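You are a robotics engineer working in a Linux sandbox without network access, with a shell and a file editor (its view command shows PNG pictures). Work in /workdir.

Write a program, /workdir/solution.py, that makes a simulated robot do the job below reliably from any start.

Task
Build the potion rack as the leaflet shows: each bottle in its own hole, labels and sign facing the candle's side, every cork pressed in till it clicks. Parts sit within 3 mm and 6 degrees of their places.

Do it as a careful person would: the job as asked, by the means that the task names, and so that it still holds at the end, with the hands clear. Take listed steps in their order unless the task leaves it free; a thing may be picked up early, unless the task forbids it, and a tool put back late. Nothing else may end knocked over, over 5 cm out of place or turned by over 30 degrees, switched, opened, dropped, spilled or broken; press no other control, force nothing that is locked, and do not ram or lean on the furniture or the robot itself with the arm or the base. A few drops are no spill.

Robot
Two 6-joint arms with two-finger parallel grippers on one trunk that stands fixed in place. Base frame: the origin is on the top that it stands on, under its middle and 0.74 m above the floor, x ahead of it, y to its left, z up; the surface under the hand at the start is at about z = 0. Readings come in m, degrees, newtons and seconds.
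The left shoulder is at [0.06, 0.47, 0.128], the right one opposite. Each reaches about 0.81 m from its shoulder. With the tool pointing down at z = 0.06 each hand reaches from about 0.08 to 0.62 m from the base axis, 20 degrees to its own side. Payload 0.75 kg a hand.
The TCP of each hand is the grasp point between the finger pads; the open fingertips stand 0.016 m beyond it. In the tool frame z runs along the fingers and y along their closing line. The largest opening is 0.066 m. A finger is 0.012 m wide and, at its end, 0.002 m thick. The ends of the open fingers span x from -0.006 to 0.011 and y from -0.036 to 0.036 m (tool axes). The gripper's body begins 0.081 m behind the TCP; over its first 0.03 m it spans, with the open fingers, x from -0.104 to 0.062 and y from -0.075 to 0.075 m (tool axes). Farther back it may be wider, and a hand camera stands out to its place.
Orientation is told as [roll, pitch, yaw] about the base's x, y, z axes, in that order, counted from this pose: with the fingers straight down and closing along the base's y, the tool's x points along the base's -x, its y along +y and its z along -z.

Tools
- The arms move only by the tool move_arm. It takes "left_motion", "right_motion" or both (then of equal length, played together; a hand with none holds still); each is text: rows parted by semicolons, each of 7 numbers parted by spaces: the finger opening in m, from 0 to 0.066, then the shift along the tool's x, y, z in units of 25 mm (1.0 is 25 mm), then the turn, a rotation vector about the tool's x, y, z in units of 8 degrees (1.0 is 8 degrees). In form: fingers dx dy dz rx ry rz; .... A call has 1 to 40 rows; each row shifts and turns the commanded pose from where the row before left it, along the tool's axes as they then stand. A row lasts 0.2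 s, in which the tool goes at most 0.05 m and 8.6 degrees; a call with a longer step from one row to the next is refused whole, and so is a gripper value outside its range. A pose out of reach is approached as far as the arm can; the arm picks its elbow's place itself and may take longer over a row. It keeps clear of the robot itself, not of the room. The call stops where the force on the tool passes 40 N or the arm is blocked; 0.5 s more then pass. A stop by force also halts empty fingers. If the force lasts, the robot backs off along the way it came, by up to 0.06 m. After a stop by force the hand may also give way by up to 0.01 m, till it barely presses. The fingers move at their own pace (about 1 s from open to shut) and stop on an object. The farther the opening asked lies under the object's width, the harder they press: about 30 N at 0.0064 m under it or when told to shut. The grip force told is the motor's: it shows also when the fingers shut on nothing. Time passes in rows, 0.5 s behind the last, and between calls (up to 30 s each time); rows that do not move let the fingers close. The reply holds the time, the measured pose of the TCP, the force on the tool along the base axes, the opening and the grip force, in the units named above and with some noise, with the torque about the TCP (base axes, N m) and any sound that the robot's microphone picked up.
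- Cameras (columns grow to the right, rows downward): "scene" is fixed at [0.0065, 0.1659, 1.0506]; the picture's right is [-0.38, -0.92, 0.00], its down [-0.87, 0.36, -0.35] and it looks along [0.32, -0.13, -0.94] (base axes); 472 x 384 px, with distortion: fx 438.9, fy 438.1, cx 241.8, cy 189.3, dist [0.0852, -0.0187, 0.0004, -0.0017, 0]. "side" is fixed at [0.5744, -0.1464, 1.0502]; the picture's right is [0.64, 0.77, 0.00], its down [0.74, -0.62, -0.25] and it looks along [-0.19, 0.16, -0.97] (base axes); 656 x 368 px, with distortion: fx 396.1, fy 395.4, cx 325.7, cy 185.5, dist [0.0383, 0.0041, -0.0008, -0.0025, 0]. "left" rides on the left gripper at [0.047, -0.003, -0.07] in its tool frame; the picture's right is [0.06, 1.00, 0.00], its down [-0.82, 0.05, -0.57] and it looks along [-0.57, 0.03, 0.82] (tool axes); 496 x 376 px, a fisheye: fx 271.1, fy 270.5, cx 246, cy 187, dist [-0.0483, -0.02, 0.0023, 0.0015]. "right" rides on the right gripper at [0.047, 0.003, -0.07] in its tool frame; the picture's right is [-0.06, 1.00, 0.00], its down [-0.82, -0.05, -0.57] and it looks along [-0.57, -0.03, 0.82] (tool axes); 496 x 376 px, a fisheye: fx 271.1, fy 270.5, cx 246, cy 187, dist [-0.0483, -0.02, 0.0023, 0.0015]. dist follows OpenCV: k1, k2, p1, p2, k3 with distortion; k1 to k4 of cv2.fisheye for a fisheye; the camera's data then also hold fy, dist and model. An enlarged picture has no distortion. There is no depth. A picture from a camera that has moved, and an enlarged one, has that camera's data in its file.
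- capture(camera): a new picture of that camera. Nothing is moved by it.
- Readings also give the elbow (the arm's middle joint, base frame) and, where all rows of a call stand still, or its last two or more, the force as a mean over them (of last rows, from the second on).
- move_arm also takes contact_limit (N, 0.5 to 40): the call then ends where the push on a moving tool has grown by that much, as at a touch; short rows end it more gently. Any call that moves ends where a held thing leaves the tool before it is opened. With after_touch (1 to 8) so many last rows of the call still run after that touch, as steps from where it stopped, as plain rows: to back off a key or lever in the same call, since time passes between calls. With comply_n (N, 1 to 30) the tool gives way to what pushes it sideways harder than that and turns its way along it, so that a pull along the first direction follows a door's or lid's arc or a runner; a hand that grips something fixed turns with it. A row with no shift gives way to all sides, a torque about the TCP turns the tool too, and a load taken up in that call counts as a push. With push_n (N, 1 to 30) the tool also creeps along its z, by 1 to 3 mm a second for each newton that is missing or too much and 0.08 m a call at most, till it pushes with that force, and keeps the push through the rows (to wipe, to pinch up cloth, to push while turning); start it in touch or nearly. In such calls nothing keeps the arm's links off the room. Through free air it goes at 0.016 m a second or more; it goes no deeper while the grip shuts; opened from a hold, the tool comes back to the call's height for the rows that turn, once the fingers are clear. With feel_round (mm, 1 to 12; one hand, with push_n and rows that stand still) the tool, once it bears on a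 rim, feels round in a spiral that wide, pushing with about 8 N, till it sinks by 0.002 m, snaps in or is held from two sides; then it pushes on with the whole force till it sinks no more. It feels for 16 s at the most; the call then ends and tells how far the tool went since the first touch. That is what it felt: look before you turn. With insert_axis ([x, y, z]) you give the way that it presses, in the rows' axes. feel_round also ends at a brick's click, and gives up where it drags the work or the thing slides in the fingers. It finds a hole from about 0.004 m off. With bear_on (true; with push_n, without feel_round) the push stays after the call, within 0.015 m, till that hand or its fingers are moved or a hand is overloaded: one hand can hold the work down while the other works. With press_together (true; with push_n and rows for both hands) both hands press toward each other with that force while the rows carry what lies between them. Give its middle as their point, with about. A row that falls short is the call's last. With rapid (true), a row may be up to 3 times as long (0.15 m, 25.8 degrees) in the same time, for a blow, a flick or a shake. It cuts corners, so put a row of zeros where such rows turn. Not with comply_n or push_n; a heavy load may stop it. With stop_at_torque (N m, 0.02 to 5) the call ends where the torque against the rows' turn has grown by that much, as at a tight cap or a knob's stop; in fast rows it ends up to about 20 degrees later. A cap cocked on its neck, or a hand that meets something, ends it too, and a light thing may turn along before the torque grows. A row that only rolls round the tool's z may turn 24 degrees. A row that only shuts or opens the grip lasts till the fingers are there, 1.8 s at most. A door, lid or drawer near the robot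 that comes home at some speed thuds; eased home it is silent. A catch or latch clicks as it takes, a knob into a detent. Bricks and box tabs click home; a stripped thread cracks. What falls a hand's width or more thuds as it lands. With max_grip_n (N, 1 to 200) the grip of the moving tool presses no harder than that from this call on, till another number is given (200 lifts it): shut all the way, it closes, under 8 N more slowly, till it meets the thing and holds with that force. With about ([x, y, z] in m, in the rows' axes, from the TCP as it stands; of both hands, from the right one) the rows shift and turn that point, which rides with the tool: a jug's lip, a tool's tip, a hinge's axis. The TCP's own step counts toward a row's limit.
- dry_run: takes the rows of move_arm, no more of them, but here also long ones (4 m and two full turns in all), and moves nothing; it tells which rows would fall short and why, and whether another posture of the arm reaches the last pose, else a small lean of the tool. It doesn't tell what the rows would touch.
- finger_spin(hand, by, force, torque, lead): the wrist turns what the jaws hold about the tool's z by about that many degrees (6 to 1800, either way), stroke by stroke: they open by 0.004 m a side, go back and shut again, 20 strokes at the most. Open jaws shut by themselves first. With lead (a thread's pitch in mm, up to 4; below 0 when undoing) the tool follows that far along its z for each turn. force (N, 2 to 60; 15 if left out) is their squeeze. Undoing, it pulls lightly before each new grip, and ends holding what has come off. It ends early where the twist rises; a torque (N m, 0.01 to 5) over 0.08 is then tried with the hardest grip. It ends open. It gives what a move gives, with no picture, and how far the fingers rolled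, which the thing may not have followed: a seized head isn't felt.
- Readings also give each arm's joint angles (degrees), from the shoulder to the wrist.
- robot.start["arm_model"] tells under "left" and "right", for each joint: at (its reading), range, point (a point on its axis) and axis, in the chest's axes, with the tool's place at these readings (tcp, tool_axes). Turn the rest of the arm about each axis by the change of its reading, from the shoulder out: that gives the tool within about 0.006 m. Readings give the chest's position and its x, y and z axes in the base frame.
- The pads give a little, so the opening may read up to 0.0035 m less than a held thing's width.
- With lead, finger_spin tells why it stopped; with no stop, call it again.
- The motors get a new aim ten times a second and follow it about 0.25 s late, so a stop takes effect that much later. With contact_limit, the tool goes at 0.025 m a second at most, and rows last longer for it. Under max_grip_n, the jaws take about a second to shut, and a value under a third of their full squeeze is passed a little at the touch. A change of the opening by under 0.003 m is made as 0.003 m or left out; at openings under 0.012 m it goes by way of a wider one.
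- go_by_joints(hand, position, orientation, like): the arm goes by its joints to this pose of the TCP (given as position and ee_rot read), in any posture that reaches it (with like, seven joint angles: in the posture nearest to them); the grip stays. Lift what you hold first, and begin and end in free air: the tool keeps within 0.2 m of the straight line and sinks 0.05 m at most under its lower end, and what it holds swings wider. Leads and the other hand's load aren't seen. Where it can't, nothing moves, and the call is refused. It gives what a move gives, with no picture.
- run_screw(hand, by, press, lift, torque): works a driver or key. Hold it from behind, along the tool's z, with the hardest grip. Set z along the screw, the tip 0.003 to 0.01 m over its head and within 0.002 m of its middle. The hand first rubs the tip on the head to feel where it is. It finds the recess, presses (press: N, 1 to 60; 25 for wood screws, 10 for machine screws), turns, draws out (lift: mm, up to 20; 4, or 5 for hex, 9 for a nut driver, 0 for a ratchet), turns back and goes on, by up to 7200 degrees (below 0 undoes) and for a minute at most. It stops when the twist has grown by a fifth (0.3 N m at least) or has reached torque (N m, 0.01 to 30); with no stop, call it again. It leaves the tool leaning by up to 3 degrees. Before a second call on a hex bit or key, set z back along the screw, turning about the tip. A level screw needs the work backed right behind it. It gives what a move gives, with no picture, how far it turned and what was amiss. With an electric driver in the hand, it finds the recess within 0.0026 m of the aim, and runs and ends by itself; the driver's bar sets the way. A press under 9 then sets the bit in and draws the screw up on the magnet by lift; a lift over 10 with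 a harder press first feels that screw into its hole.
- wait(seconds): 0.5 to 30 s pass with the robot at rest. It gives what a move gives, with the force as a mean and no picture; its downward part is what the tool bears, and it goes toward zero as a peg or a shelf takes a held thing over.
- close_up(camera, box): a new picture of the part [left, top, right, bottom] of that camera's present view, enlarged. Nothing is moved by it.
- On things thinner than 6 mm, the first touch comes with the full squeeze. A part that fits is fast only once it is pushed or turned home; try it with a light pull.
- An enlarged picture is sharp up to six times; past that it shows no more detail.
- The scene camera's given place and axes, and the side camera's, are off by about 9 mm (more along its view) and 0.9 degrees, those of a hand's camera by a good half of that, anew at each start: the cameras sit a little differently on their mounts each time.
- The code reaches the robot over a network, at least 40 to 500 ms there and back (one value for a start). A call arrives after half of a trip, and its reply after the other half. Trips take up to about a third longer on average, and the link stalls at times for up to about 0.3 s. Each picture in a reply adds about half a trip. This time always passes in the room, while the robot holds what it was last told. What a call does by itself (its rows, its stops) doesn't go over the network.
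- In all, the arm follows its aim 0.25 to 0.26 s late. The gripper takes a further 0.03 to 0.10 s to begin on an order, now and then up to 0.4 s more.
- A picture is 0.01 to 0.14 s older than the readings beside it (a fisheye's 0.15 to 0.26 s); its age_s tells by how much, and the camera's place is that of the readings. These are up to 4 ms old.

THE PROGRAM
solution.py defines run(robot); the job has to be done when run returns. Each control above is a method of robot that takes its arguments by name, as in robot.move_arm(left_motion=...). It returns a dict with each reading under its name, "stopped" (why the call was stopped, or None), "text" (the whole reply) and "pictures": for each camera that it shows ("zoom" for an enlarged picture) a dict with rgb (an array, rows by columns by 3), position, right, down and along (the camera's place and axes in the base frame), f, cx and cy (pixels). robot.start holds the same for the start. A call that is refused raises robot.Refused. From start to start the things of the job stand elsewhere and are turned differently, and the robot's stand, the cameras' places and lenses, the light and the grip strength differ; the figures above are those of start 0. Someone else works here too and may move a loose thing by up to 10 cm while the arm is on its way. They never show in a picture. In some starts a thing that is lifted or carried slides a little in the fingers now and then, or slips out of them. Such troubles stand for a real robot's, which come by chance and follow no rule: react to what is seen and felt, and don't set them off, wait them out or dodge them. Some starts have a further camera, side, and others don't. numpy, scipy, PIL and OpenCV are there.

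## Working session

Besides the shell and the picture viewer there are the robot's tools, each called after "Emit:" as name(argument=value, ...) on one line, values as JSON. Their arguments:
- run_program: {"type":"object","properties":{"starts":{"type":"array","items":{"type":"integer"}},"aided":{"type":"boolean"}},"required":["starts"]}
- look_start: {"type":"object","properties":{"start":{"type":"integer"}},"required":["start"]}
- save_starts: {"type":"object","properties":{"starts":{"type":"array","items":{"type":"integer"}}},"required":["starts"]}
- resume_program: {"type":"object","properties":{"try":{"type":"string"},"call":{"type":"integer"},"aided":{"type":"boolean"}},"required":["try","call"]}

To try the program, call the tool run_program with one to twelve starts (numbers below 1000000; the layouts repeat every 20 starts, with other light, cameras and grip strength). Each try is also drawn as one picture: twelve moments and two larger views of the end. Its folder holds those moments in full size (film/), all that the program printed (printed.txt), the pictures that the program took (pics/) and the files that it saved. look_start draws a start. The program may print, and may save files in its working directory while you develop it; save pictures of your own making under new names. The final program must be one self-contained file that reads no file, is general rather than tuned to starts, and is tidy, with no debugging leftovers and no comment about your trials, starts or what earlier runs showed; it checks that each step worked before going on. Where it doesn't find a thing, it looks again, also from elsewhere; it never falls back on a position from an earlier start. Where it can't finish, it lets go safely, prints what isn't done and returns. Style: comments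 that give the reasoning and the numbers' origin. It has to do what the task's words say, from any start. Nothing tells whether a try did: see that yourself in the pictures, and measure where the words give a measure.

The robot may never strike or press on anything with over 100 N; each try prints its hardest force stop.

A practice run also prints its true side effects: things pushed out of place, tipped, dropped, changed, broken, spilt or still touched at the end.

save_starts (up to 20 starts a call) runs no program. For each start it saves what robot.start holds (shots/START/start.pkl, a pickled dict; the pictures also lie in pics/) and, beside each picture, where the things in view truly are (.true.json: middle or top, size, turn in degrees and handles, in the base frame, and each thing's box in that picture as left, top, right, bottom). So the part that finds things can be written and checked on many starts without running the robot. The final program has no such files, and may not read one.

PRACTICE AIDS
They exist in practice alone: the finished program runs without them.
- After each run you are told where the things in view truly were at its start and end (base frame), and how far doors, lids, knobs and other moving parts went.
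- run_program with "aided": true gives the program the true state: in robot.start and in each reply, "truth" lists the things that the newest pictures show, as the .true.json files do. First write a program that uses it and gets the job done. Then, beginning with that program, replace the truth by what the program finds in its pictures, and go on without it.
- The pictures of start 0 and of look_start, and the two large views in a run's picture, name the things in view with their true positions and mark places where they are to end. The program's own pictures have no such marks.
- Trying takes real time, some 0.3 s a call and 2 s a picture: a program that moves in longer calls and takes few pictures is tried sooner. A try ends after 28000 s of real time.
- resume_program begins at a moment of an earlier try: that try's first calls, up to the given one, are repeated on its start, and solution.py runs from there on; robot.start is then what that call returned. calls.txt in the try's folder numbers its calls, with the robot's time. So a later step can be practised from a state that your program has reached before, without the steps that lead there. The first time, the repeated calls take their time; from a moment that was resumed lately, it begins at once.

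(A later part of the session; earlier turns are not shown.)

```bash
cd /workdir && cat src/10_math.py src/20_shapes.py src/30_parts.py
```

```text
import collections
import contextlib
import copy
import functools
import itertools
import math

import cv2
import numpy as np
from scipy.spatial import ConvexHull
from scipy.spatial.transform import Rotation

MM = 0.001
EX, EY, EZ = np.eye(3)
DOWN = np.diag([-1.0, 1.0, -1.0])       # the tool's axes at roll = pitch = yaw = 0


# ------------------------------------------------------------------ poses (4 x 4 matrices)

def rot(axes, *degrees):
    """Turns about the named axes, each as the turns before have left it."""
    R = np.eye(3)
    for axis, angle in zip(axes, degrees):
        c, s = math.cos(math.radians(angle)), math.sin(math.radians(angle))
        R = R @ (((1, 0, 0), (0, c, -s), (0, s, c)) if axis == "x" else
                 ((c, 0, s), (0, 1, 0), (-s, 0, c)) if axis == "y" else ((c, -s, 0), (s, c, 0), (0, 0, 1)))
    return R


def turn(vector):
    return cv2.Rodrigues(np.array(vector, float))[0]


def rotvec(R):
    return Rotation.from_matrix(R).as_rotvec()


def unit(v):
    return v / np.maximum(np.linalg.norm(v, axis=-1, keepdims=True), 1e-12)


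def pose(R=np.eye(3), p=(0, 0, 0)):
    T = np.eye(4)
    T[:3, :3], T[:3, 3] = R, p
    return T


def shift(x=0.0, y=0.0, z=0.0):
    return pose(p=(x, y, z))


def inv(T):
    return pose(T[:3, :3].T, -T[:3, :3].T @ T[:3, 3])


def apply(T, points):
    return np.asarray(points, float) @ T[:3, :3].T + T[:3, 3]


def nudge(T, d):
    """T turned by d[:3] about its own origin and shifted by d[3:], both in the outer frame's axes."""
    return pose(turn(d[:3]) @ T[:3, :3], T[:3, 3] + d[3:])


def gap(A, B):
    """The d with nudge(B, d) == A."""
    return np.r_[rotvec(A[:3, :3] @ B[:3, :3].T), A[:3, 3] - B[:3, 3]]


def blend(A, B, t):
    return nudge(A, gap(B, A) * t)


def skew(v):
    return np.array([[0, -v[2], v[1]], [v[2], 0, -v[0]], [-v[1], v[0], 0]])


def spread(degrees, mm):
    """A pose covariance from standard deviations: one or three for the turn, one or three for the shift."""
    return np.diag(np.r_[np.radians(degrees) * np.ones(3), np.multiply(mm, MM) * np.ones(3)] ** 2)


def about(cov, pivot, T):
    """A covariance given at the origin and in the axes of the pose pivot, as that of a thing at T fixed to it."""
    A = np.eye(6)
    A[3:, :3] = -skew(T[:3, 3] - pivot[:3, 3])
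    A = A @ np.kron(np.eye(2), pivot[:3, :3])
    return A @ cov @ A.T


def tilt_of(T):
    """Degrees between a pose's z and the vertical."""
    return np.degrees(np.arccos(np.clip(T[2, 2], -1, 1)))


def raised(T, height):
    return shift(z=height) @ T


def degrees_between(A, B):
    return np.degrees(np.linalg.norm(gap(A, B)[:3]))


def distance_between(A, B):
    return np.linalg.norm(A[:3, 3] - B[:3, 3])


def line(A, B, step, degrees):
    """Poses from just after A up to B, no farther apart than that."""
    count = max(1, math.ceil(max(distance_between(A, B) / step, degrees_between(A, B) / degrees)))
    return [blend(A, B, (i + 1) / count) for i in range(count)]

# ------------------------------------------------------------------ shapes

TONES = (None, "red", "green", "blue", "purple", "orange", "slate", "black")


class Shape:
    """A part as the cameras see it: its edges, each with the normals of its two faces, and convex solids that
    hide what lies behind them. It is built in mm and kept in m."""

    def __init__(self, tone=None):
        self.tone = tone                # the colour expected just inside the edges that are added next
        self.rows, self.solids, self.corners = [], [], []

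    def edge(self, a, b, n1, n2, smooth=False):
        """Long edges are kept in pieces, so that those outside a picture can be left out."""
        stops = np.linspace(a, b, 2 + int(np.linalg.norm(np.subtract(b, a)) / 47)) * MM
        self.rows += [np.r_[p, q, n1, n2, smooth, TONES.index(self.tone)] for p, q in zip(stops, stops[1:])]

    def add(self, other, T=np.eye(4)):
        """Take in a finished shape at a pose."""
        E, R = other.edges, T[:3, :3].T
        self.rows += list(np.c_[apply(T, E[:, :3]), apply(T, E[:, 3:6]), E[:, 6:9] @ R, E[:, 9:12] @ R, E[:, 12:]])
        self.solids += [planes @ inv(T) for planes in other.solids]
        self.corners += [apply(T, points) for points in other.corners]
        return self

    def solid(self, points):
        points = np.array(points, float) * MM
        self.solids.append(np.unique(ConvexHull(points).equations.round(6), axis=0))
        self.corners.append(points)
        return self

    def pebble(self, points):
        """A convex solid with rounded edges, so that only its silhouette shows."""
        hull = ConvexHull(points)
        for corners, neighbours, plane in zip(hull.simplices, hull.neighbors, hull.equations):
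            for k, other in enumerate(hull.equations[neighbours]):
                if tuple(other.round(6)) > tuple(plane.round(6)):
                    self.edge(*hull.points[np.delete(corners, k)], plane[:3], other[:3], smooth=True)
        return self.solid(points)

    def loft(self, low, high, smooth=False, rims=(True, True)):
        """The wall between two outlines that run anticlockwise seen from the high side (clockwise for a hole)."""
        low, high = np.array(low, float), np.array(high, float)
        low2, high2 = np.roll(low, -1, 0), np.roll(high, -1, 0)
        normals = unit(np.cross(low2 - low + high2 - high, high - low + high2 - low2))
        axis = unit(np.cross(low, low2).sum(0) + np.cross(high, high2).sum(0))
        axis *= np.sign(axis @ (high - low).mean(0))
        for i, n in enumerate(normals):
            self.edge(low[i], high[i], normals[i - 1], n, smooth)
            if rims[0]:
                self.edge(low[i], low2[i], n, -axis)
            if rims[1]:
                self.edge(high[i], high2[i], n, axis)
        return self

    def plate(self, outline, z0, z1, axes=np.eye(3), solid=True, **options):
        """An outline drawn out from z0 to z1; the rows of axes are the directions of its x, y and z."""
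        low, high = (np.c_[outline, np.full(len(outline), z)] @ axes for z in (z0, z1))
        if solid:
            self.solid(np.r_[low, high])
        return self.loft(low, high, **options)

    def face(self, outline, z):
        """The outline of an upward face, whatever lies beyond it."""
        for a, b in zip(outline, np.roll(outline, -1, 0)):
            outward = unit(np.array([b[1] - a[1], a[0] - b[0], 0]))
            self.edge(np.r_[a, z], np.r_[b, z], EZ, unit(0.05 * outward - EZ))
        return self

    def lathe(self, r0, z0, r1, z1, **options):
        low, high = np.c_[circle(r0), np.full(32, z0)], np.c_[circle(r1), np.full(32, z1)]
        return self.solid(np.r_[low[::2], high[::2]]).loft(low, high, smooth=True, **options)

    def done(self):
        self.edges = np.array(self.rows).reshape(-1, 14)
        self.points = np.concatenate(self.corners)
        self.middle = (self.points.min(0) + self.points.max(0)) / 2
        self.radius = np.linalg.norm(self.points - self.middle, axis=1).max()
        return self

    def hides(self, eye, points, margin):
        """Which of the points lie behind a solid grown by margin; eye and points are in the shape's frame."""
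        hidden = np.zeros(len(points), bool)
        for planes in self.solids:
            outside = planes[:, :3] @ eye + planes[:, 3] - margin
            rate = (points - eye) @ planes[:, :3].T
            at = -outside / np.where(np.abs(rate) < 1e-12, 1e-12, rate)
            enter = np.where(rate < 0, at, 0).max(1)
            hidden |= enter < np.where(rate >= 0, at, 1).min(1).clip(max=1)
        return hidden

    def distance(self, points):
        """How far each point lies outside the shape (a little less than that off its corners)."""
        return np.min([(points @ planes[:, :3].T + planes[:, 3]).max(1) for planes in self.solids], axis=0)


def circle(r, x=0.0, y=0.0):
    a = np.arange(32) * np.pi / 16
    return np.c_[x + r * np.cos(a), y + r * np.sin(a)]


def rect(half_x, half_y, x=0.0, y=0.0):
    return np.array([(-1, -1), (1, -1), (1, 1), (-1, 1)]) * (half_x, half_y) + (x, y)


def mirrored(half):
    """An anticlockwise outline from its right half, given from the bottom up."""
    half = np.array(half, float)
    return np.r_[half, half[::-1] * (-1, 1)]


# ------------------------------------------------------------------ the kit (mm, measured in enlarged pictures)
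# Every part's frame is that of its place in the finished rack: z up, x away from the candle's side, the origin in
# the middle of the underside. The plinth's and the board's origins lie in their top faces.

def block(half_x, half_y, z0, z1, x=0.0, y=0.0):
    return np.concatenate([np.c_[rect(half_x, half_y, x, y), [z] * 4] for z in (z0, z1)])


def plinth_shape():
    s = Shape("slate").solid(block(42, 118, -13, 0))
    for outline in (rect(42, 118), rect(18.2, 3.2, 12, 97)[::-1], rect(18.2, 3.2, 12, -97)[::-1],
                    circle(8.3, -29, -62)[::-1]):
        s.face(outline, 0)
    return s.done()


def shelf_shape():
    s = Shape("orange").plate(rect(27, 108), 0, 4, solid=False)
    holes = [(3.4, -97)] + [(15.5, y) for y in (-69, -23, 23, 69)] + [(3.4, 97)]
    for half, y in holes:
        s.plate(rect(15.5, half, 0, y)[::-1], 0, 4, solid=False)
    sides = [-108] + [y + k * half for half, y in holes for k in (-1, 1)] + [108]
    for a, b in zip(sides[::2], sides[1::2]):
        s.solid(block(16, (b - a) / 2, 0, 4, 0, (a + b) / 2))
    for x in (-21.25, 21.25):
        s.solid(block(5.75, 108, 0, 4, x))
    return s.done()


def upright_plate(tone, half, pieces, thickness, axes):
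    """A flat part on edge, from the right half of its outline and the stretches of that which span convex pieces."""
    s, half = Shape(tone), np.array(half, float)
    s.plate(mirrored(half), -thickness / 2, thickness / 2, axes, solid=False)
    for piece in pieces:
        outline = mirrored(half[piece])
        s.solid(np.concatenate([np.c_[outline, [k * thickness / 2] * len(outline)] @ axes for k in (-1, 1)]))
    return s.done()


def end_shape():
    half = [(16.3, 0), (18, 1.7), (18, 9), (27, 9), (27, 27), (15.3, 27), (10.4, 117), (6.4, 123), (2.4, 118),
            (2.4, 107)]
    return upright_plate("black", half, ([0, 1, 2], [3, 4], [5, 6, 7]), 6, np.array([EX, EZ, -EY]))


def sign_shape():
    half = [(91.7, 0), (93.5, 2.5), (93.5, 6), (100.5, 6), (100.5, 2.5), (102.3, 0), (108, 0), (108, 24), (41, 38)]
    return upright_plate("purple", half, ([0, 2], [2, 6, 7, 8]), 4, np.array([EY, EZ, EX]))


def bottle_shape():
    body = np.r_[block(14.9, 13.7, 1.2, 52.4), block(13.7, 14.9, 1.2, 52.4), block(13.7, 13.7, 0, 53.6)]
    s = Shape().pebble(body).lathe(11.3, 53.6, 8.8, 57, rims=(False, False)).lathe(8.8, 57, 8.8, 63.4, rims=(False, False))
    return s.lathe(10, 63.4, 10, 66).face(circle(6.1)[::-1], 66).done()


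def cork_shape():
    return Shape().lathe(6.2, 0.4, 6.2, 8.1, rims=(True, False)).lathe(9.45, 8.1, 9.45, 18.6).done()


def candle_shape():
    flame = np.concatenate([np.c_[circle(r)[::2], [z] * 16] for r, z in ((0.8, 43.3), (3.3, 49.3), (0.4, 60))])
    return Shape().lathe(8, 0.2, 8, 43.3).pebble(flame).done()


def board_shape():
    return Shape().solid(block(165, 330, -8, 0)).face(rect(165, 330), 0).done()


# A finger's sections as (z, x from, x to, y from, y to) in the tool frame, y counted from half the opening.
FINGER = ((-81, -22, 22, 3, 24), (-48, -29, 29, 5, 24), (-20, -15.25, 14.8, 3.6, 18), (16, -2.2, 7.8, 0, 1.7))


def finger_sections(opening):
    return [[np.c_[rect((x1 - x0) / 2, (y1 - y0) / 2, (x0 + x1) / 2, side * ((y0 + y1) / 2 + opening / MM / 2)), [z] * 4]
             for z, x0, x1, y0, y1 in FINGER] for side in (1, -1)]


def fingers_shape(opening):
    s = Shape("black").solid(block(30, 75, -102, -81))         # the rail
    for base, root, middle, tip in finger_sections(opening):
        s.solid(np.r_[base, root, middle]).solid(np.r_[middle, tip]).loft(middle, tip, rims=(False, True))
    return s.done()


PLINTH, SHELF, END, SIGN, BOARD = plinth_shape(), shelf_shape(), end_shape(), sign_shape(), board_shape()
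BOTTLE, CORK, CANDLE = bottle_shape(), cork_shape(), candle_shape()
COLOURS = ("green", "purple", "red", "blue")
BOARD_TOP, PLINTH_TOP = 8 * MM, 21 * MM
BOARD_RGB = np.array([150.0, 100.0, 60.0])
# Where the kit is laid out on its board, from the middle of the plinth's top.
BOARD_AT, SHELF_AT, SIGN_AT = shift(0.02, 0, -0.013), shift(-0.098, 0, -0.005), shift(0.135, 0, -0.013)
END_AT = {side: shift(0.125, 0.29 * side, -0.013) for side in (1, -1)}
```

```bash
cd /workdir && cat src/40_vision.py
```

```text
# ------------------------------------------------------------------ fitting shapes to pictures

OPPONENT = np.array([[1 / 3, 1 / 3, 1 / 3], [1, -1, 0], [0.5, 0.5, -1]], np.float32)


def ramp(x, zero, one):
    return np.clip((x - zero) / (one - zero), 0, 1)


def tone_map(rgb, name):
    """Colours are told by u = log(red / green) and v = log(blue / green), which shading leaves alone. With the
    board balanced to BOARD_RGB, wood of any shade lies near u + 0.3 v = 0.2, v < -0.25."""
    log = np.log(rgb + 4)
    u, v, light = log[..., 0] - log[..., 1], log[..., 2] - log[..., 1], rgb.mean(-1)
    return {
        "red": lambda: ramp(u + 0.5 * v, 0.36, 0.52) * ramp(v, 0.1, -0.05) * ramp(u, 0.55, 0.7),
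        "green": lambda: ramp(u + 0.3 * v, 0.0, -0.14) * ramp(v, -0.2, -0.35),
        "blue": lambda: ramp(v - u, -0.2, 0.0) * ramp(u, 0.2, 0.1) * ramp(light, 25, 35),
        "purple": lambda: ramp(v + 0.5 * u, 0.16, 0.32) * ramp(v, -0.15, -0.03) * ramp(u, 0.25, 0.35),
        "orange": lambda: ramp(u + 0.3 * v, 0.29, 0.38) * ramp(v, -0.4, -0.55) * ramp(u + 0.5 * v, 0.6, 0.45),
        "flame": lambda: ramp(v, -0.8, -1.0) * ramp(u, 0.8, 0.65) * ramp(u, 0.25, 0.35) * ramp(light, 35, 50),
        "tan": lambda: ramp(np.abs(u + 0.3 * v - 0.17), 0.2, 0.13) * ramp(v, -0.28, -0.38),
        "slate": lambda: ramp(v, -0.3, -0.15) * ramp(light, 18, 32) * ramp(np.abs(u - 0.28), 0.25, 0.15),
        "black": lambda: ramp(rgb[..., 0], 90, 55),
    }[name]().astype(np.float32)


def unclipped(rgb):
    """Restore red that a bright camera has clipped. All that is so bright here is wood or orange plastic, and for
    both u is about -0.9 v - 0.13."""
    red, green, blue = np.moveaxis(np.float32(rgb), -1, 0)
    lost = np.maximum(0.88 * green * ((green + 4) / (blue + 4)) ** 0.9 - red, 0).clip(max=red)
    return np.stack([red + ramp(red, 230, 248) * lost, green, blue], -1)


class View:
    """An enlarged (so undistorted) picture, and the pose of its camera in the frame that the fits are made in."""

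    def __init__(self, picture, T, white=(1, 1, 1), scale=1.0):
        self.picture, self.white, self.scale = picture, white, scale
        rgb = cv2.resize(unclipped(picture["rgb"]), None, fx=scale, fy=scale, interpolation=cv2.INTER_AREA)
        self.f, self.centre = picture["f"] * scale, np.array([picture["cx"], picture["cy"]]) * scale - 0.5
        self.rgb = rgb / np.float32(white)
        self.size = np.array(self.rgb.shape[1::-1])
        self.colour = cv2.GaussianBlur(self.rgb, (0, 0), 0.6) @ OPPONENT.T
        self.T, self.tones = T, {}

    def reduced(self, scale):
        return self if scale == 1 else View(self.picture, self.T, self.white, self.scale * scale)

    def widened(self):
        """The same camera with a picture three times as wide, for geometry only."""
        wide = copy.copy(self)
        wide.size, wide.centre = 3 * self.size, self.centre + self.size
        return wide

    def project(self, points):
        local = apply(inv(self.T), points)
        return local[..., :2] / np.maximum(local[..., 2:], 1e-3) * self.f + self.centre

    def depth(self, point):
        return (point - self.T[:3, 3]) @ self.T[:3, 2]

    def ray(self, pixel):
        pixel = np.asarray(pixel, float)
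        return np.concatenate([(pixel - self.centre) / self.f, np.ones(pixel.shape[:-1] + (1,))], -1) @ self.T[:3, :3].T

    def at_height(self, pixel, z):
        ray = self.ray(pixel)
        return self.T[:3, 3] + ray * (z - self.T[2, 3]) / ray[..., 2:]

    def inside(self, pixels, border=0):
        return np.all((pixels >= border) & (pixels <= self.size - 1 - border), axis=-1)

    def tone(self, name):
        """How well each pixel has that colour, from 0 to 1."""
        if name not in self.tones:
            self.tones[name] = tone_map(cv2.GaussianBlur(self.rgb, (0, 0), 1.0), name)
        return self.tones[name]


def sample(image, pixels):
    pixels = np.asarray(pixels, np.float32)
    flat = pixels.reshape(len(pixels), -1, 2)
    values = cv2.remap(image, flat[..., 0], flat[..., 1], cv2.INTER_LINEAR, borderMode=cv2.BORDER_REPLICATE)
    return values.reshape(pixels.shape[:-1] + image.shape[2:])


def unseen(view, points, others, margin=1.5 * MM):
    """Which points lie behind one of the others, a list of (shape, pose)."""
    hidden = np.zeros(len(points), bool)
    eye, rays = view.T[:3, 3], unit(points - view.T[:3, 3])
    for shape, T in others:
        to_middle = apply(T, shape.middle) - eye
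        near = np.linalg.norm(np.cross(rays, to_middle), axis=1) < shape.radius + 2 * margin
        if near.any():
            hidden[near] |= shape.hides(apply(inv(T), eye), apply(inv(T), points[near]), margin)
    return hidden


class Outline:
    """Points along those edges of a shape that a view shows."""

    def __init__(self, view, shape, T, others=(), count=260):
        E = shape.edges
        eye = apply(inv(T), view.T[:3, 3])
        # A face that is seen almost edge on only mirrors what lies behind it.
        front1, front2 = (np.sum(unit(eye - E[:, :3]) * E[:, k:k + 3], 1) > 0.04 for k in (6, 9))
        a, b = view.project(apply(T, E[:, :3])), view.project(apply(T, E[:, 3:6]))
        ahead = np.minimum(view.depth(apply(T, E[:, :3])), view.depth(apply(T, E[:, 3:6]))) > 0.01
        framed = np.all((np.maximum(a, b) > 0) & (np.minimum(a, b) < view.size), axis=1)
        shown = ahead & framed & ((front1 != front2) | (front1 & (E[:, 12] == 0)))
        length = np.where(shown, np.linalg.norm(b - a, axis=1), 0)
        ends = np.cumsum(length)
        pitch = np.clip(ends[-1] / count, 3.0, 9.0)
        along = np.arange(2.0, ends[-1], pitch)
        i = np.searchsorted(ends, along)
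        t = 1 - (ends[i] - along) / length[i]
        local = E[i, :3] + t[:, None] * (E[i, 3:6] - E[i, :3])
        lifted = local + 0.3 * MM * unit(E[i, 6:9] + E[i, 9:12])
        pixels = view.project(apply(T, local))
        keep = view.inside(pixels, 3) & ~shape.hides(eye, lifted, -0.05 * MM)
        keep[keep] = ~unseen(view, apply(T, lifted[keep]), others)
        alike = [other for other in others if shape.tone and other[0].tone == shape.tone]    # no edge shows against these
        keep[keep] = ~unseen(view, apply(T, eye + 9 * (local[keep] - eye)), alike)
        i, self.local, self.pixels = i[keep], local[keep], pixels[keep]
        normal = unit(b - a)[i][:, ::-1] * (1, -1)
        outward = view.project(apply(T, lifted[keep])) - self.pixels
        self.normal = normal * np.where(np.sum(normal * outward, 1) < 0, -1, 1)[:, None]
        self.rim = (front1 != front2)[i]                       # on the silhouette, as against a crease
        self.brink = np.sum(E[i, 6:9] * E[i, 9:12], 1) < -0.99  # of a face, with its own shaded wall perhaps beyond
        self.length = pitch * np.sum(view.depth(apply(T, self.local[self.rim]))) / view.f
        self.tones = E[i, 13].astype(int)
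        self.view, self.shape, self.index, self.t = view, shape, i, t[keep]

    def __len__(self):
        return len(self.local)

    def slopes(self, T):
        """How far each point moves along its normal, in pixels, for a nudge of the pose."""
        points = apply(T, self.local)
        local = apply(inv(self.view.T), points)
        z = local[:, 2:]
        across = np.c_[self.normal, -np.sum(self.normal * local[:, :2], 1, keepdims=True) / z] * self.view.f / z
        across = across @ self.view.T[:3, :3].T
        return np.c_[np.cross(points - T[:3, 3], across), across]

    def evidence(self, reach):
        """For each point and each whole-pixel offset along its normal, how much it looks like that edge (0 to 1),
        and the offset refined to a part of a pixel. Averaging along the edge mutes stripes and dots."""
        steps = np.arange(-reach - 2, reach + 3)
        line = self.pixels[:, None] + steps[:, None] * self.normal[:, None]
        tangent = self.normal[:, None, ::-1] * (1, -1)
        profile = sum(sample(self.view.colour, line + k * tangent) for k in (-2.5, -1.2, 0, 1.2, 2.5)) / 5
        step = np.linalg.norm(profile[:, 2:] - profile[:, :-2], axis=2)
        before, peak, after = step[:, :-2], step[:, 1:-1], step[:, 2:]
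        contrast = peak / (profile[:, 2:-2, 0] + 25)
        score = contrast ** 2 / (contrast ** 2 + 0.06 ** 2) * (peak >= before) * (peak > after)
        darker = ramp(profile[:, 4:, 0] / (profile[:, :-4, 0] + 1), 0.8, 0.6)
        for tone in set(self.tones) - {0}:
            own = self.tones == tone
            inner, outer = (sample(self.view.tone(TONES[tone]), line[own, 2:-2] + k * self.normal[own, None])
                            for k in (-2.5, 2.5))
            ends = np.maximum(1 - 0.85 * outer, darker[own] * self.brink[own, None])
            if TONES[tone] == "black":          # shade looks black too, but less so
                ends = 0.4 + 0.6 * ramp((profile[own, 4:, 0] + 3) / (profile[own, :-4, 0] + 3), 1.05, 1.3)
                ends *= 1 - 0.35 * outer
            score[own] *= np.where(self.rim[own, None], inner * ends, 0.5 * np.minimum(inner, outer))
        fine = 0.5 * (after - before) / np.maximum(2 * peak - before - after, 1e-6)
        return score * self.view.inside(line[:, 2:-2], 1), steps[2:-2] + fine.clip(-0.5, 0.5)

    def slide(self, reach):
        """The shift in the picture, within reach pixels, at which the edges are best met, and how well."""
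        score = self.evidence(int(reach * 1.42) + 2)[0].astype(np.float32)
        score = cv2.GaussianBlur(cv2.dilate(score, np.ones((1, 3))), (7, 1), 1.2)
        grid = np.arange(-reach, reach + 1, 1 + reach // 30)
        shifts = np.stack(np.meshgrid(grid, grid), -1).reshape(-1, 2)
        columns = np.rint(self.normal @ shifts.T).astype(int) + score.shape[1] // 2
        total = np.take_along_axis(score, columns, 1).mean(0) * (1 - 0.1 * np.sum(shifts ** 2, 1) / reach ** 2)
        return shifts[total.argmax()], total.max()


class Fit:
    """A shape's pose from the edges in some views. info is what the pictures alone tell about it (an inverse
    covariance), support the share of the silhouette that was found where the pose puts it, and score the same
    weighed by how clearly and how closely."""

    def __init__(self, shape, guess, cov, views, others=(), start=None, widest=5.0):
        self.T, self.info, self.pull = (guess if start is None else start), np.zeros((6, 6)), np.zeros(6)
        self.support, self.score, self.count, self.cov, self.shape = 0.0, 0.0, 0, cov, shape
        prior = np.linalg.inv(cov)
        for width in np.geomspace(widest, 1, 1 + round(2.5 * math.log(widest))):
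            self.outlines = [o for o in (Outline(v, shape, self.T, others) for v in views) if len(o) >= 8]
            if not self.outlines:
                self.support = self.score = 0.0
                return
            J, offset, weight = (np.concatenate(x) for x in zip(*(self.match(o, width) for o in self.outlines)))
            off, d = gap(self.T, guess), np.zeros(6)
            for _ in range(4):
                # Neighbouring points err together, so each counts as if it were good to 1.5 pixels only.
                w = weight / (1 + ((offset - J @ d) / (0.6 * width)) ** 2) / 1.5 ** 2
                self.info = J.T @ (J * w[:, None])
                d = np.linalg.solve(self.info + prior, J.T @ (w * offset) - prior @ off)
            self.T, left = nudge(self.T, d), offset - J @ d
            self.pull, self.cov = J.T @ (w * left), np.linalg.inv(self.info + prior)
            rim = np.concatenate([o.rim for o in self.outlines])
            self.found = (weight > 0.2) & (np.abs(left) < 1.5)
            self.count, self.support = int(self.found.sum()), self.found[rim].sum() / max(rim.sum(), 12)
            self.score = np.sum((np.sqrt(weight) * np.exp(-left ** 2 / 3))[rim]) / max(rim.sum(), 12)

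    def length_found(self):
        return self.support * sum(outline.length for outline in self.outlines)

    def match(self, outline, width):
        score, offset = outline.evidence(int(2.5 * width) + 1)
        best = np.argmax(score * np.exp(-0.5 * (offset / (1.5 * width)) ** 2), 1)
        rows = np.arange(len(best))
        return outline.slopes(self.T), offset[rows, best], score[rows, best]


def locate(shape, guess, cov, views, others=(), starts=None, keep=3):
    """Fit a shape whose pose is known only roughly: first slide each starting pose over the first picture and
    along the line of sight, as far as cov allows, then refine the most promising ones."""
    view, slid = views[0], []
    for T in starts or [guess]:
        outline = Outline(view, shape, T, others, 160)
        if len(outline) < 8:
            continue
        J, middle = outline.slopes(T), apply(T, outline.local.mean(0))
        reach = int(np.clip(2.5 * np.sqrt(np.percentile(np.sum(J[:, 3:] @ cov[3:, 3:] * J[:, 3:], 1), 80)), 6, 110))
        ray = unit(middle - view.T[:3, 3])
        deep = 2 * math.sqrt(ray @ cov[3:, 3:] @ ray)
        steps = min(3, int(deep * np.percentile(np.abs(J[:, 3:] @ ray), 80) / 4))      # of about 4 pixels
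        for k in range(-steps, steps + 1):
            moved = shift(*ray * deep * k / (steps + 0.3)) @ T
            pixels, score = (Outline(view, shape, moved, others, 160) or outline).slide(reach)
            slid.append((score, shift(*view.T[:3, :2] @ pixels * view.depth(middle) / view.f) @ moved, T))
    slid.sort(key=lambda s: -s[0])
    best = None
    for start, T, widest in [(start, T, 4) for _, start, T in slid[:keep]] + [(guess, guess, 5), (guess, guess, 16)]:
        fit = Fit(shape, T, cov, views, others, start, widest)
        best = fit if best is None or fit.score > best.score else best
        if best.support > 0.95:
            break
    return best
```

```bash
cd /workdir && cat src/50_arm.py src/55_calibrate.py
```

```text
# ------------------------------------------------------------------ the arms

CHEST = np.array([0, 0, 0.128])
UPPER_ARM, FOREARM, HAND = 0.3059, 0.3, 0.1997      # link lengths out of robot.start["arm_model"]
LINK = np.array([[0, 0, 1.0], [0, 1, 0], [-1, 0, 0]])
# Joints as used here: bearing, upper arm's rise, elbow's bend, forearm's roll, wrist's bend, hand's roll. The
# limits are the left arm's. They keep some degrees inside the arm's own, off the trunk (which the arm meets at a
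# bearing of -77), and off the straight elbow and wrist, where control is lost.
LOWEST = np.array([-74, 14, 24, -150, 14, -168])
HIGHEST = np.array([120, 150, 155, 150, 120, 168])
ELBOW_ROOM = 0.07       # an elbow 0.1 m outside its shoulder would touch the wall beside the table
# How far the readings may be off (degrees, mm): joint zeros, sag under the links' weight, the stand, the camera.
ERROR_SIZES = np.r_[[2.0] * 6, [1.0] * 7, 0.5, 0.5, 1.5, 10, 10, 4, [0.6] * 3, 5, 5, 7]
# By how many degrees each joint trails its command when it falls and when it rises; refined as the arm moves.
TRAIL = np.array([[-0.12, 0.1, -0.5, -0.15, -0.2, -0.2], [0.12, 1.8, 0.05, 0.15, 0.2, 0.2]])
YIELD = np.array([0.2, 0.2, 0.2, 1.4, 1.4, 1.4])        # degrees by which each joint gives way to 1 N m


class Failure(Exception):
    """A step did not work; whoever catches this looks again and tries anew, or gives up."""


def must(stopped):
    if stopped:
        raise Failure(stopped)


def camera_pose(picture):
    return pose(np.array([picture["right"], picture["down"], picture["along"]]).T, picture["position"])


class Arm:
    """One arm. The robot is told poses as its motors read them; all other poses here are true ones, got from the
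    readings by way of a model of their errors."""

    def __init__(self, robot, side):
        self.robot, self.side, self.sign = robot, side, 1 if side == "left" else -1
        self.shoulder = CHEST + robot.start["arm_model"][side]["point"][1]
        self.lens = robot.start["pictures"][side]
        self.errors, self.white = np.zeros(len(ERROR_SIZES)), np.ones(3)
        self.note(robot.start)
        self.aim, self.grip, self.trail = self.read, self.opening, TRAIL.copy()
        self.given_mount = inv(self.read) @ camera_pose(self.lens)
        self.home = pose(DOWN, (0.28, 0.37 * self.sign, 0.24))
        self.held = self.grasp = self.hold = None       # the part in the fingers, how it was taken, its pose there
        self.witnessing = None          # while this camera watches the other hand: from this arm's frame to that one's
        self.regrip = False             # whether the part is to be set down and taken anew
        self.shunned = []               # poses at which a step has failed

    def note(self, reply):
        self.reply = reply
        self.read = pose(rot("zyx", *reply[self.side + "_ee_rot"][::-1]) @ DOWN, reply[self.side + "_position"])
        self.q = self.backward(self.read)
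        self.opening, self.force = reply[self.side + "_opening"], np.array(reply[self.side + "_contact_force"])

    def forward(self, q):
        elbow, wrist = self.joints_at(q)
        R = rot("zyxyx", q[0], q[2] - q[1], *q[3:]) @ LINK
        return pose(R, wrist + HAND * R[:, 2])

    def joints_at(self, q):
        elbow = self.shoulder + UPPER_ARM * rot("zy", q[0], -q[1])[:, 0]
        return elbow, elbow + FOREARM * rot("zy", q[0], q[2] - q[1])[:, 0]

    def backward(self, T):
        """The joint readings for a pose, or for a stack of poses."""
        (x, y, z), tool = (T[..., :3, 3] - HAND * T[..., :3, 2] - self.shoulder).T, T[..., :3, :3].T
        cosine = (x * x + y * y + z * z - UPPER_ARM ** 2 - FOREARM ** 2) / (2 * UPPER_ARM * FOREARM)
        bearing, bend = np.arctan2(y, x), np.arccos(np.clip(cosine, -1, 1))
        rise = np.arctan2(z, np.hypot(x, y)) + np.arctan2(FOREARM * np.sin(bend), UPPER_ARM + FOREARM * np.cos(bend))
        c, s = np.cos(bearing), np.sin(bearing)
        out, side = c * tool[:, 0] + s * tool[:, 1], c * tool[:, 1] - s * tool[:, 0]
        c, s = np.cos(bend - rise), np.sin(bend - rise)
        along, up = c * out - s * tool[:, 2], s * out + c * tool[:, 2]      # the tool's axes in the forearm's
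        return np.degrees([bearing, rise, bend, np.arctan2(side[2], -up[2]), np.arccos(np.clip(along[2], -1, 1)),
                           np.arctan2(along[1], -along[0])]).T

    def strain(self, T, leeway=0.0):
        """A cost that grows as joints near their limits, and is infinite past them by that share of their margins."""
        q = self.backward(T) * (self.sign, 1, 1, 1, 1, 1)
        outward = UPPER_ARM * np.cos(np.radians(q[..., 1:2])) * np.sin(np.radians(q[..., :1]))
        spare = np.concatenate([np.minimum(q - LOWEST, HIGHEST - q) / (6, 20, 20, 20, 20, 20),
                                (ELBOW_ROOM - outward) / 0.03], -1)
        cost = np.sum(ramp(spare, 1, 0) ** 2, -1) + 2 * ramp(q[..., 2], 70, 24) ** 2
        for other in self.shunned:
            near = ramp(np.linalg.norm(T[..., :3, 3] - other[:3, 3], axis=-1), 0.03, 0.01)
            cost = cost + 2 * near * ramp(np.linalg.norm(T[..., :3, :3] - other[:3, :3], axis=(-2, -1)), 0.7, 0.2)
        return np.where(spare.min(-1) > -leeway, cost, math.inf)

    @contextlib.contextmanager
    def trying(self, T):
        """If a step at this pose fails, other poses are preferred from then on."""
        try:
            yield
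        except Failure:
            self.shunned.append(T)
            raise

    def model(self, q, errors=None):
        """The tool's true pose at these joint readings. Each joint sags by the levers of the weights beyond it."""
        e = self.errors if errors is None else errors
        along, across = (self.forward(q)[:3, 2] @ rot("z", q[0]))[:2]
        upper, fore = np.cos(np.radians([q[1], q[1] - q[2]]))
        sag = [0, e[6] * upper + e[7] * fore + e[8] * along, e[9] * fore + e[10] * along, e[11] * across, e[12] * along, 0]
        R = turn(np.radians(e[13:16]))
        return pose(R, self.shoulder - R @ self.shoulder + e[16:19] * MM) @ self.forward(q + e[:6] + sag)

    def mount(self, errors=None):
        e = self.errors if errors is None else errors
        return nudge(self.given_mount, np.r_[np.radians(e[19:22]), e[22:] * MM])

    def to_read(self, T):
        """What the robot reads when its tool truly is at T."""
        R = T
        for _ in range(3):
            R = T @ inv(self.model(self.backward(R))) @ R
        return R

    @property
    def T(self):
        return self.model(self.q)

    def rows(self, aims):
        """The robot's text for taking the commanded pose through these poses, a row each."""
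        steps = [inv(A) @ B for A, B in zip([self.aim] + aims, aims)]
        rows = [(self.grip, *step[:3, 3] / 0.025, *np.degrees(rotvec(step[:3, :3])) / 8) for step in steps]
        return {self.side + "_motion": "; ".join(" ".join(f"{x:.5f}" for x in row) for row in rows)}

    def reaches(self, T):
        """Whether the robot will go to a true pose. It stays up to 3 cm off its own body, so near that it is asked."""
        if STANDS[0].distance(apply(T, HAND_CORNERS)).min() > 0.04:
            return True
        joints = np.linspace(self.backward(self.aim), self.joints_for(T @ shift(z=3 * MM)), 12)
        return "no clear posture" not in self.robot.dry_run(**self.rows([self.forward(q) for q in joints]))["text"]

    def play(self, aims, grip=None):
        """Take the commanded pose through these, in rows of allowed length. Tells why the robot stopped, if it did."""
        self.grip = float(np.clip(self.grip if grip is None else grip, 0, 0.066))
        aims = [T for A, B in zip([self.aim] + aims, aims) for T in line(A, B, 0.045, 8)]
        for i in range(0, len(aims), 40):
            self.note(self.robot.move_arm(**self.rows(aims[i:i + 40])))
            self.aim = aims[i:i + 40][-1]
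            if self.reply["stopped"]:
                self.aim = self.read
                return self.reply["stopped"]
            if "out of reach" in self.reply["text"] or "measured one" in self.reply["text"]:
                self.sync()
                return "out of reach"
        return None

    def sync(self):
        """Make the commanded pose a known one: this is the only call that takes an absolute pose."""
        angles = Rotation.from_matrix(self.read[:3, :3] @ DOWN).as_euler("xyz", degrees=True)
        self.aim = self.read
        self.note(self.robot.go_by_joints(hand=self.side, position=self.read[:3, 3].tolist(), orientation=angles.tolist()))

    def drive(self, path, free=True):
        """Take the joints through these readings. Friction lets each trail its command, so the command leads by
        that much, in the direction in which the joint is going."""
        last, lead, aims = self.q, self.backward(self.aim) - self.q, []
        run = np.zeros(6)
        for i, q in enumerate(path):
            ahead = path[min(i + 2, len(path) - 1)] - last
            lead = np.where(np.abs(ahead) < 0.06, lead, np.where(ahead > 0, self.trail[1], self.trail[0]))
            run = np.where(run * (q - last) < 0, 0, run) + q - last
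            aims.append(self.forward(q + lead))
            last = q
        stopped = self.play(aims + aims[-1:])
        lag = self.backward(self.aim) - self.q
        if not stopped and free:
            self.trail += 0.3 * np.array([run < -1, run > 1]) * np.clip(lag - self.trail, -0.8, 0.8)
        return stopped

    def joints_for(self, T):
        return self.backward(self.to_read(T))

    def move(self, T, step=0.01, free=True):
        """Go straight to a true pose."""
        return self.drive([self.joints_for(P) for P in line(self.T, T, step, 5)], free)

    def follow(self, legs):
        """Go along lists of true poses, with a still row after each so that the corners aren't cut."""
        return self.drive([self.joints_for(T) for leg in legs for T in leg + leg[-1:] * (len(leg) > 1)])

    def levers(self, point, q):
        """How far a point of the tool frame moves for a degree of each joint."""
        at = apply(self.model(q), point)
        return np.array([apply(self.model(q + d), point) - at for d in 0.1 * np.eye(6)]).T / 0.1

    def joint_steps(self, point, target):
        """By how much the three big joints must turn to bring a point of the tool frame to a target."""
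        q = self.q.copy()
        for _ in range(2):
            J = self.levers(point, q)[:, :3]
            q[:3] += np.linalg.solve(J, target - apply(self.model(q), point))
        return (q - self.q)[:3], J

    def pressing(self):
        """How far the command lies beyond the tool, past what friction explains. Each mm is about a newton."""
        lag = self.backward(self.aim) - self.q
        return distance_between(self.forward(self.q + lag - lag.clip(*self.trail)), self.forward(self.q))

    def steer(self, point, target, within, height):
        """Bring a point of the tool frame to a target, within tolerances sideways and in height. Only the big
        joints are used, since those of the wrist stick and then jump by 2 mm."""
        for _ in range(16):
            error = target - apply(self.T, point)
            if math.hypot(*error[:2]) < within and abs(error[2]) < height:
                return True
            if self.pressing() > 0.008:
                break
            steps, J = self.joint_steps(point, target)
            if abs(steps[1]) * np.linalg.norm(J[:, 1]) < height:     # the shoulder has the most slack: spare it
                steps = np.insert(np.linalg.lstsq(J[:, ::2] * [[1], [1], [0.2]], error * (1, 1, 0.2))[0], 1, 0)
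            steps = np.r_[steps * (np.abs(steps) * np.linalg.norm(J, axis=0) > 0.5 * within), 0, 0, 0]
            aim, way = self.backward(self.aim), np.sign(steps)
            slack = np.maximum(way * (self.q + np.where(way > 0, self.trail[1], self.trail[0]) - aim), 0)
            if self.play([self.forward(aim + 0.7 * steps + 0.5 * way * slack)]):
                break
        return False

    def push_joints(self, steps, rows=1, share=0.5):
        """Turn joints by small steps, and by a share of the slack if they aren't yet pulling that way."""
        aim, way = self.backward(self.aim), np.sign(steps)
        aim += share * way * np.maximum(way * (self.q + np.where(way > 0, self.trail[1], self.trail[0]) - aim), 0)
        return self.play([self.forward(aim + np.multiply(steps, (i + 1) / rows)) for i in range(rows)])

    def bear_down(self, point, spot, newtons):
        """Press down harder by so many newtons with a point of the tool, and keep it over a spot. Each joint is asked
        for just its share of a vertical force, since a command straight down would also drag sideways."""
        steps = -YIELD * np.degrees(self.levers(point, self.q)[2]) * newtons
        steps[:3] += 0.6 * self.joint_steps(point, np.r_[spot[:2], apply(self.T, point)[2]])[0]
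        return self.push_joints(steps * (np.abs(steps) > 0.015), 2)

    def line_up(self, point, target, within, above):
        for _ in range(24):
            steps, J = self.joint_steps(point, target)
            lever = np.linalg.norm(J, axis=0)
            steps[1] += above / lever[1]
            off = np.abs(steps) * np.linalg.norm(np.cross(J.T, J[:, 1] / lever[1]), axis=1) > within
            off[1] = steps[1] * lever[1] < -1.5 * MM or steps[1] * lever[1] > 0.7 * above
            if not off.any():
                return True
            must(self.push_joints(np.r_[0.7 * steps * off, 0, 0, 0]))
        return False

    def fingers(self, opening):
        self.play([self.aim] * 3, opening)

    def grips(self, width):
        """Whether something that wide is between the shut fingers; the pads give by 1 to 2 mm."""
        return abs(self.opening - width + 1.2 * MM) < min(3 * MM, 0.45 * width)

    def box_for(self, low, high):
        """The box in the fisheye picture whose corners, once undistorted, span from low to high (as tangents)."""
        lens = self.lens
        K, dist = np.array([[lens["f"], 0, lens["cx"]], [0, lens["fy"], lens["cy"]], [0, 0, 1.0]]), np.array(lens["dist"], float)
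        asked, size = np.array([low, high]), np.array(lens["rgb"].shape[1::-1])
        for _ in range(6):
            box = cv2.fisheye.distortPoints(asked[None], K, dist)[0].clip([[0, 0], [30, 30]], [size - 30, size])
            got = cv2.fisheye.undistortPoints(np.array([list(itertools.product(*box.T))]), K, dist)[0]
            asked += 0.5 * np.clip([low - got.min(0), high - got.max(0)], -0.3, 0.3)
        return np.r_[box[0], np.maximum(box[1], box[0] + 30)]

    def look(self, points=None, margin=0.0):
        """An enlarged picture of these points with a margin (m) round them, or of all that lies before the fingers."""
        self.note(self.robot.wait(seconds=0.5))         # the joints creep, so the readings must be fresh
        box = np.array([75, 0, 420, 200])
        if points is not None:
            local = apply(inv(self.T @ self.mount()), np.reshape(points, (-1, 3)))
            depth = np.maximum(local[:, 2:], 0.03)
            low, high = (((local[:, :2] + k * margin) / depth).clip((-1.3, -0.85), (1.3, 0.85)) for k in (-1, 1))
            box = self.box_for(low.min(0), high.max(0))
        picture = self.robot.close_up(camera=self.side, box=[int(x) for x in box])["pictures"]["zoom"]
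        # The picture's axes are told more finely than the tool's, but its place has another bias than the tool's.
        self.q = self.backward(pose((camera_pose(picture) @ inv(self.given_mount))[:3, :3], self.read[:3, 3]))
        # The shapes are good to 0.2 mm, which is to stay within a pixel.
        scale = 1.0 if points is None else min(1.0, 5000 * np.median(depth) / picture["f"])
        view = View(picture, self.T @ self.mount(), self.white, scale)
        view.side, view.q, view.opening, view.mount = self.side, self.q, self.opening, self.mount()
        return view

    def eye_on(self, point, R, distance, off=12):
        """The tool pose, turned as R, at which the camera has a point so many degrees off the tool's direction."""
        return pose(R, point - R @ (rot("y", -off)[:, 2] * distance + self.mount()[:3, 3]))

# ------------------------------------------------------------------ finding the readings' errors

def fingers_in(view):
    """The fingers as they hide things in this view."""
    return fingers_shape(view.opening), view.T @ inv(view.mount)


class Calibration:
    """Fits both arms' error models, and the kit's x, y and yaw, to sightings of the fingers and of the kit."""

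    def __init__(self, arms, rough):
        self.arms, self.rough, self.sightings = arms, rough, []
        self.sizes = np.r_[ERROR_SIZES, ERROR_SIZES, 25, 25, 4]
        self.x, self.cov = np.zeros(len(self.sizes)), np.diag(self.sizes ** 2)

    def plinth(self, x):
        return nudge(self.rough, np.r_[0, 0, math.radians(x[-1]), x[-3:-1] * MM, 0])

    def own(self, arm):
        return np.arange(len(ERROR_SIZES)) + len(ERROR_SIZES) * self.arms.index(arm)

    def expected(self, arm, q, x):
        """The kit's pose in the camera's frame or, with no joint readings given, that of the fingers."""
        errors = x[self.own(arm)]
        return inv(arm.mount(errors)) @ (np.eye(4) if q is None else inv(arm.model(q, errors)) @ self.plinth(x))

    def slopes(self, arm, q, eye):
        """How the thing seems to move, in front of a camera at eye, when each unknown grows by one."""
        J, now = np.zeros((6, len(self.x))), eye @ self.expected(arm, q, self.x)
        for i in [*self.own(arm), -3, -2, -1]:
            J[:, i] = gap(eye @ self.expected(arm, q, self.x + 0.01 * np.eye(len(self.x))[i]), now) / 0.01
        return J

    def sight(self, arm, view, shape, q, others=(), start=None, least=0.7):
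        """Look for the kit or the fingers in a view, and keep the sighting if it is a clear one."""
        T, J = view.T @ self.expected(arm, q, self.x), self.slopes(arm, q, view.T)
        noise = about(spread(0.06, 0.2), view.T, T)
        fit = locate(shape, T, 3 * (J @ self.cov @ J.T + noise), [view], others, None if start is None else [start])
        snap(fit, 'cal')
        print('   cal', arm.side, q is None, round(fit.support, 2), fit.count, fmt(gap(fit.T, T)))
        if fit.support < least or fit.count < 40:
            return False
        soften = np.linalg.inv(np.eye(6) + fit.info @ noise)
        self.sightings.append((arm, q, view.T, fit.T, soften @ fit.info, soften @ fit.pull))
        self.solve()
        return True

    def solve(self):
        for _ in range(2):
            A = np.diag(self.sizes ** -2.0)
            b = -A @ self.x
            for arm, q, eye, seen, info, pull in self.sightings:
                off = gap(eye @ self.expected(arm, q, self.x), seen)
                J, weight = self.slopes(arm, q, eye), 1 / math.sqrt(1 + off @ info @ off / 30)
                A += weight * J.T @ info @ J
                b += weight * J.T @ (pull - info @ off)
            self.cov = np.linalg.inv(A)
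            self.x = self.x + self.cov @ b
        for arm in self.arms:
            arm.errors = self.x[self.own(arm)]
```

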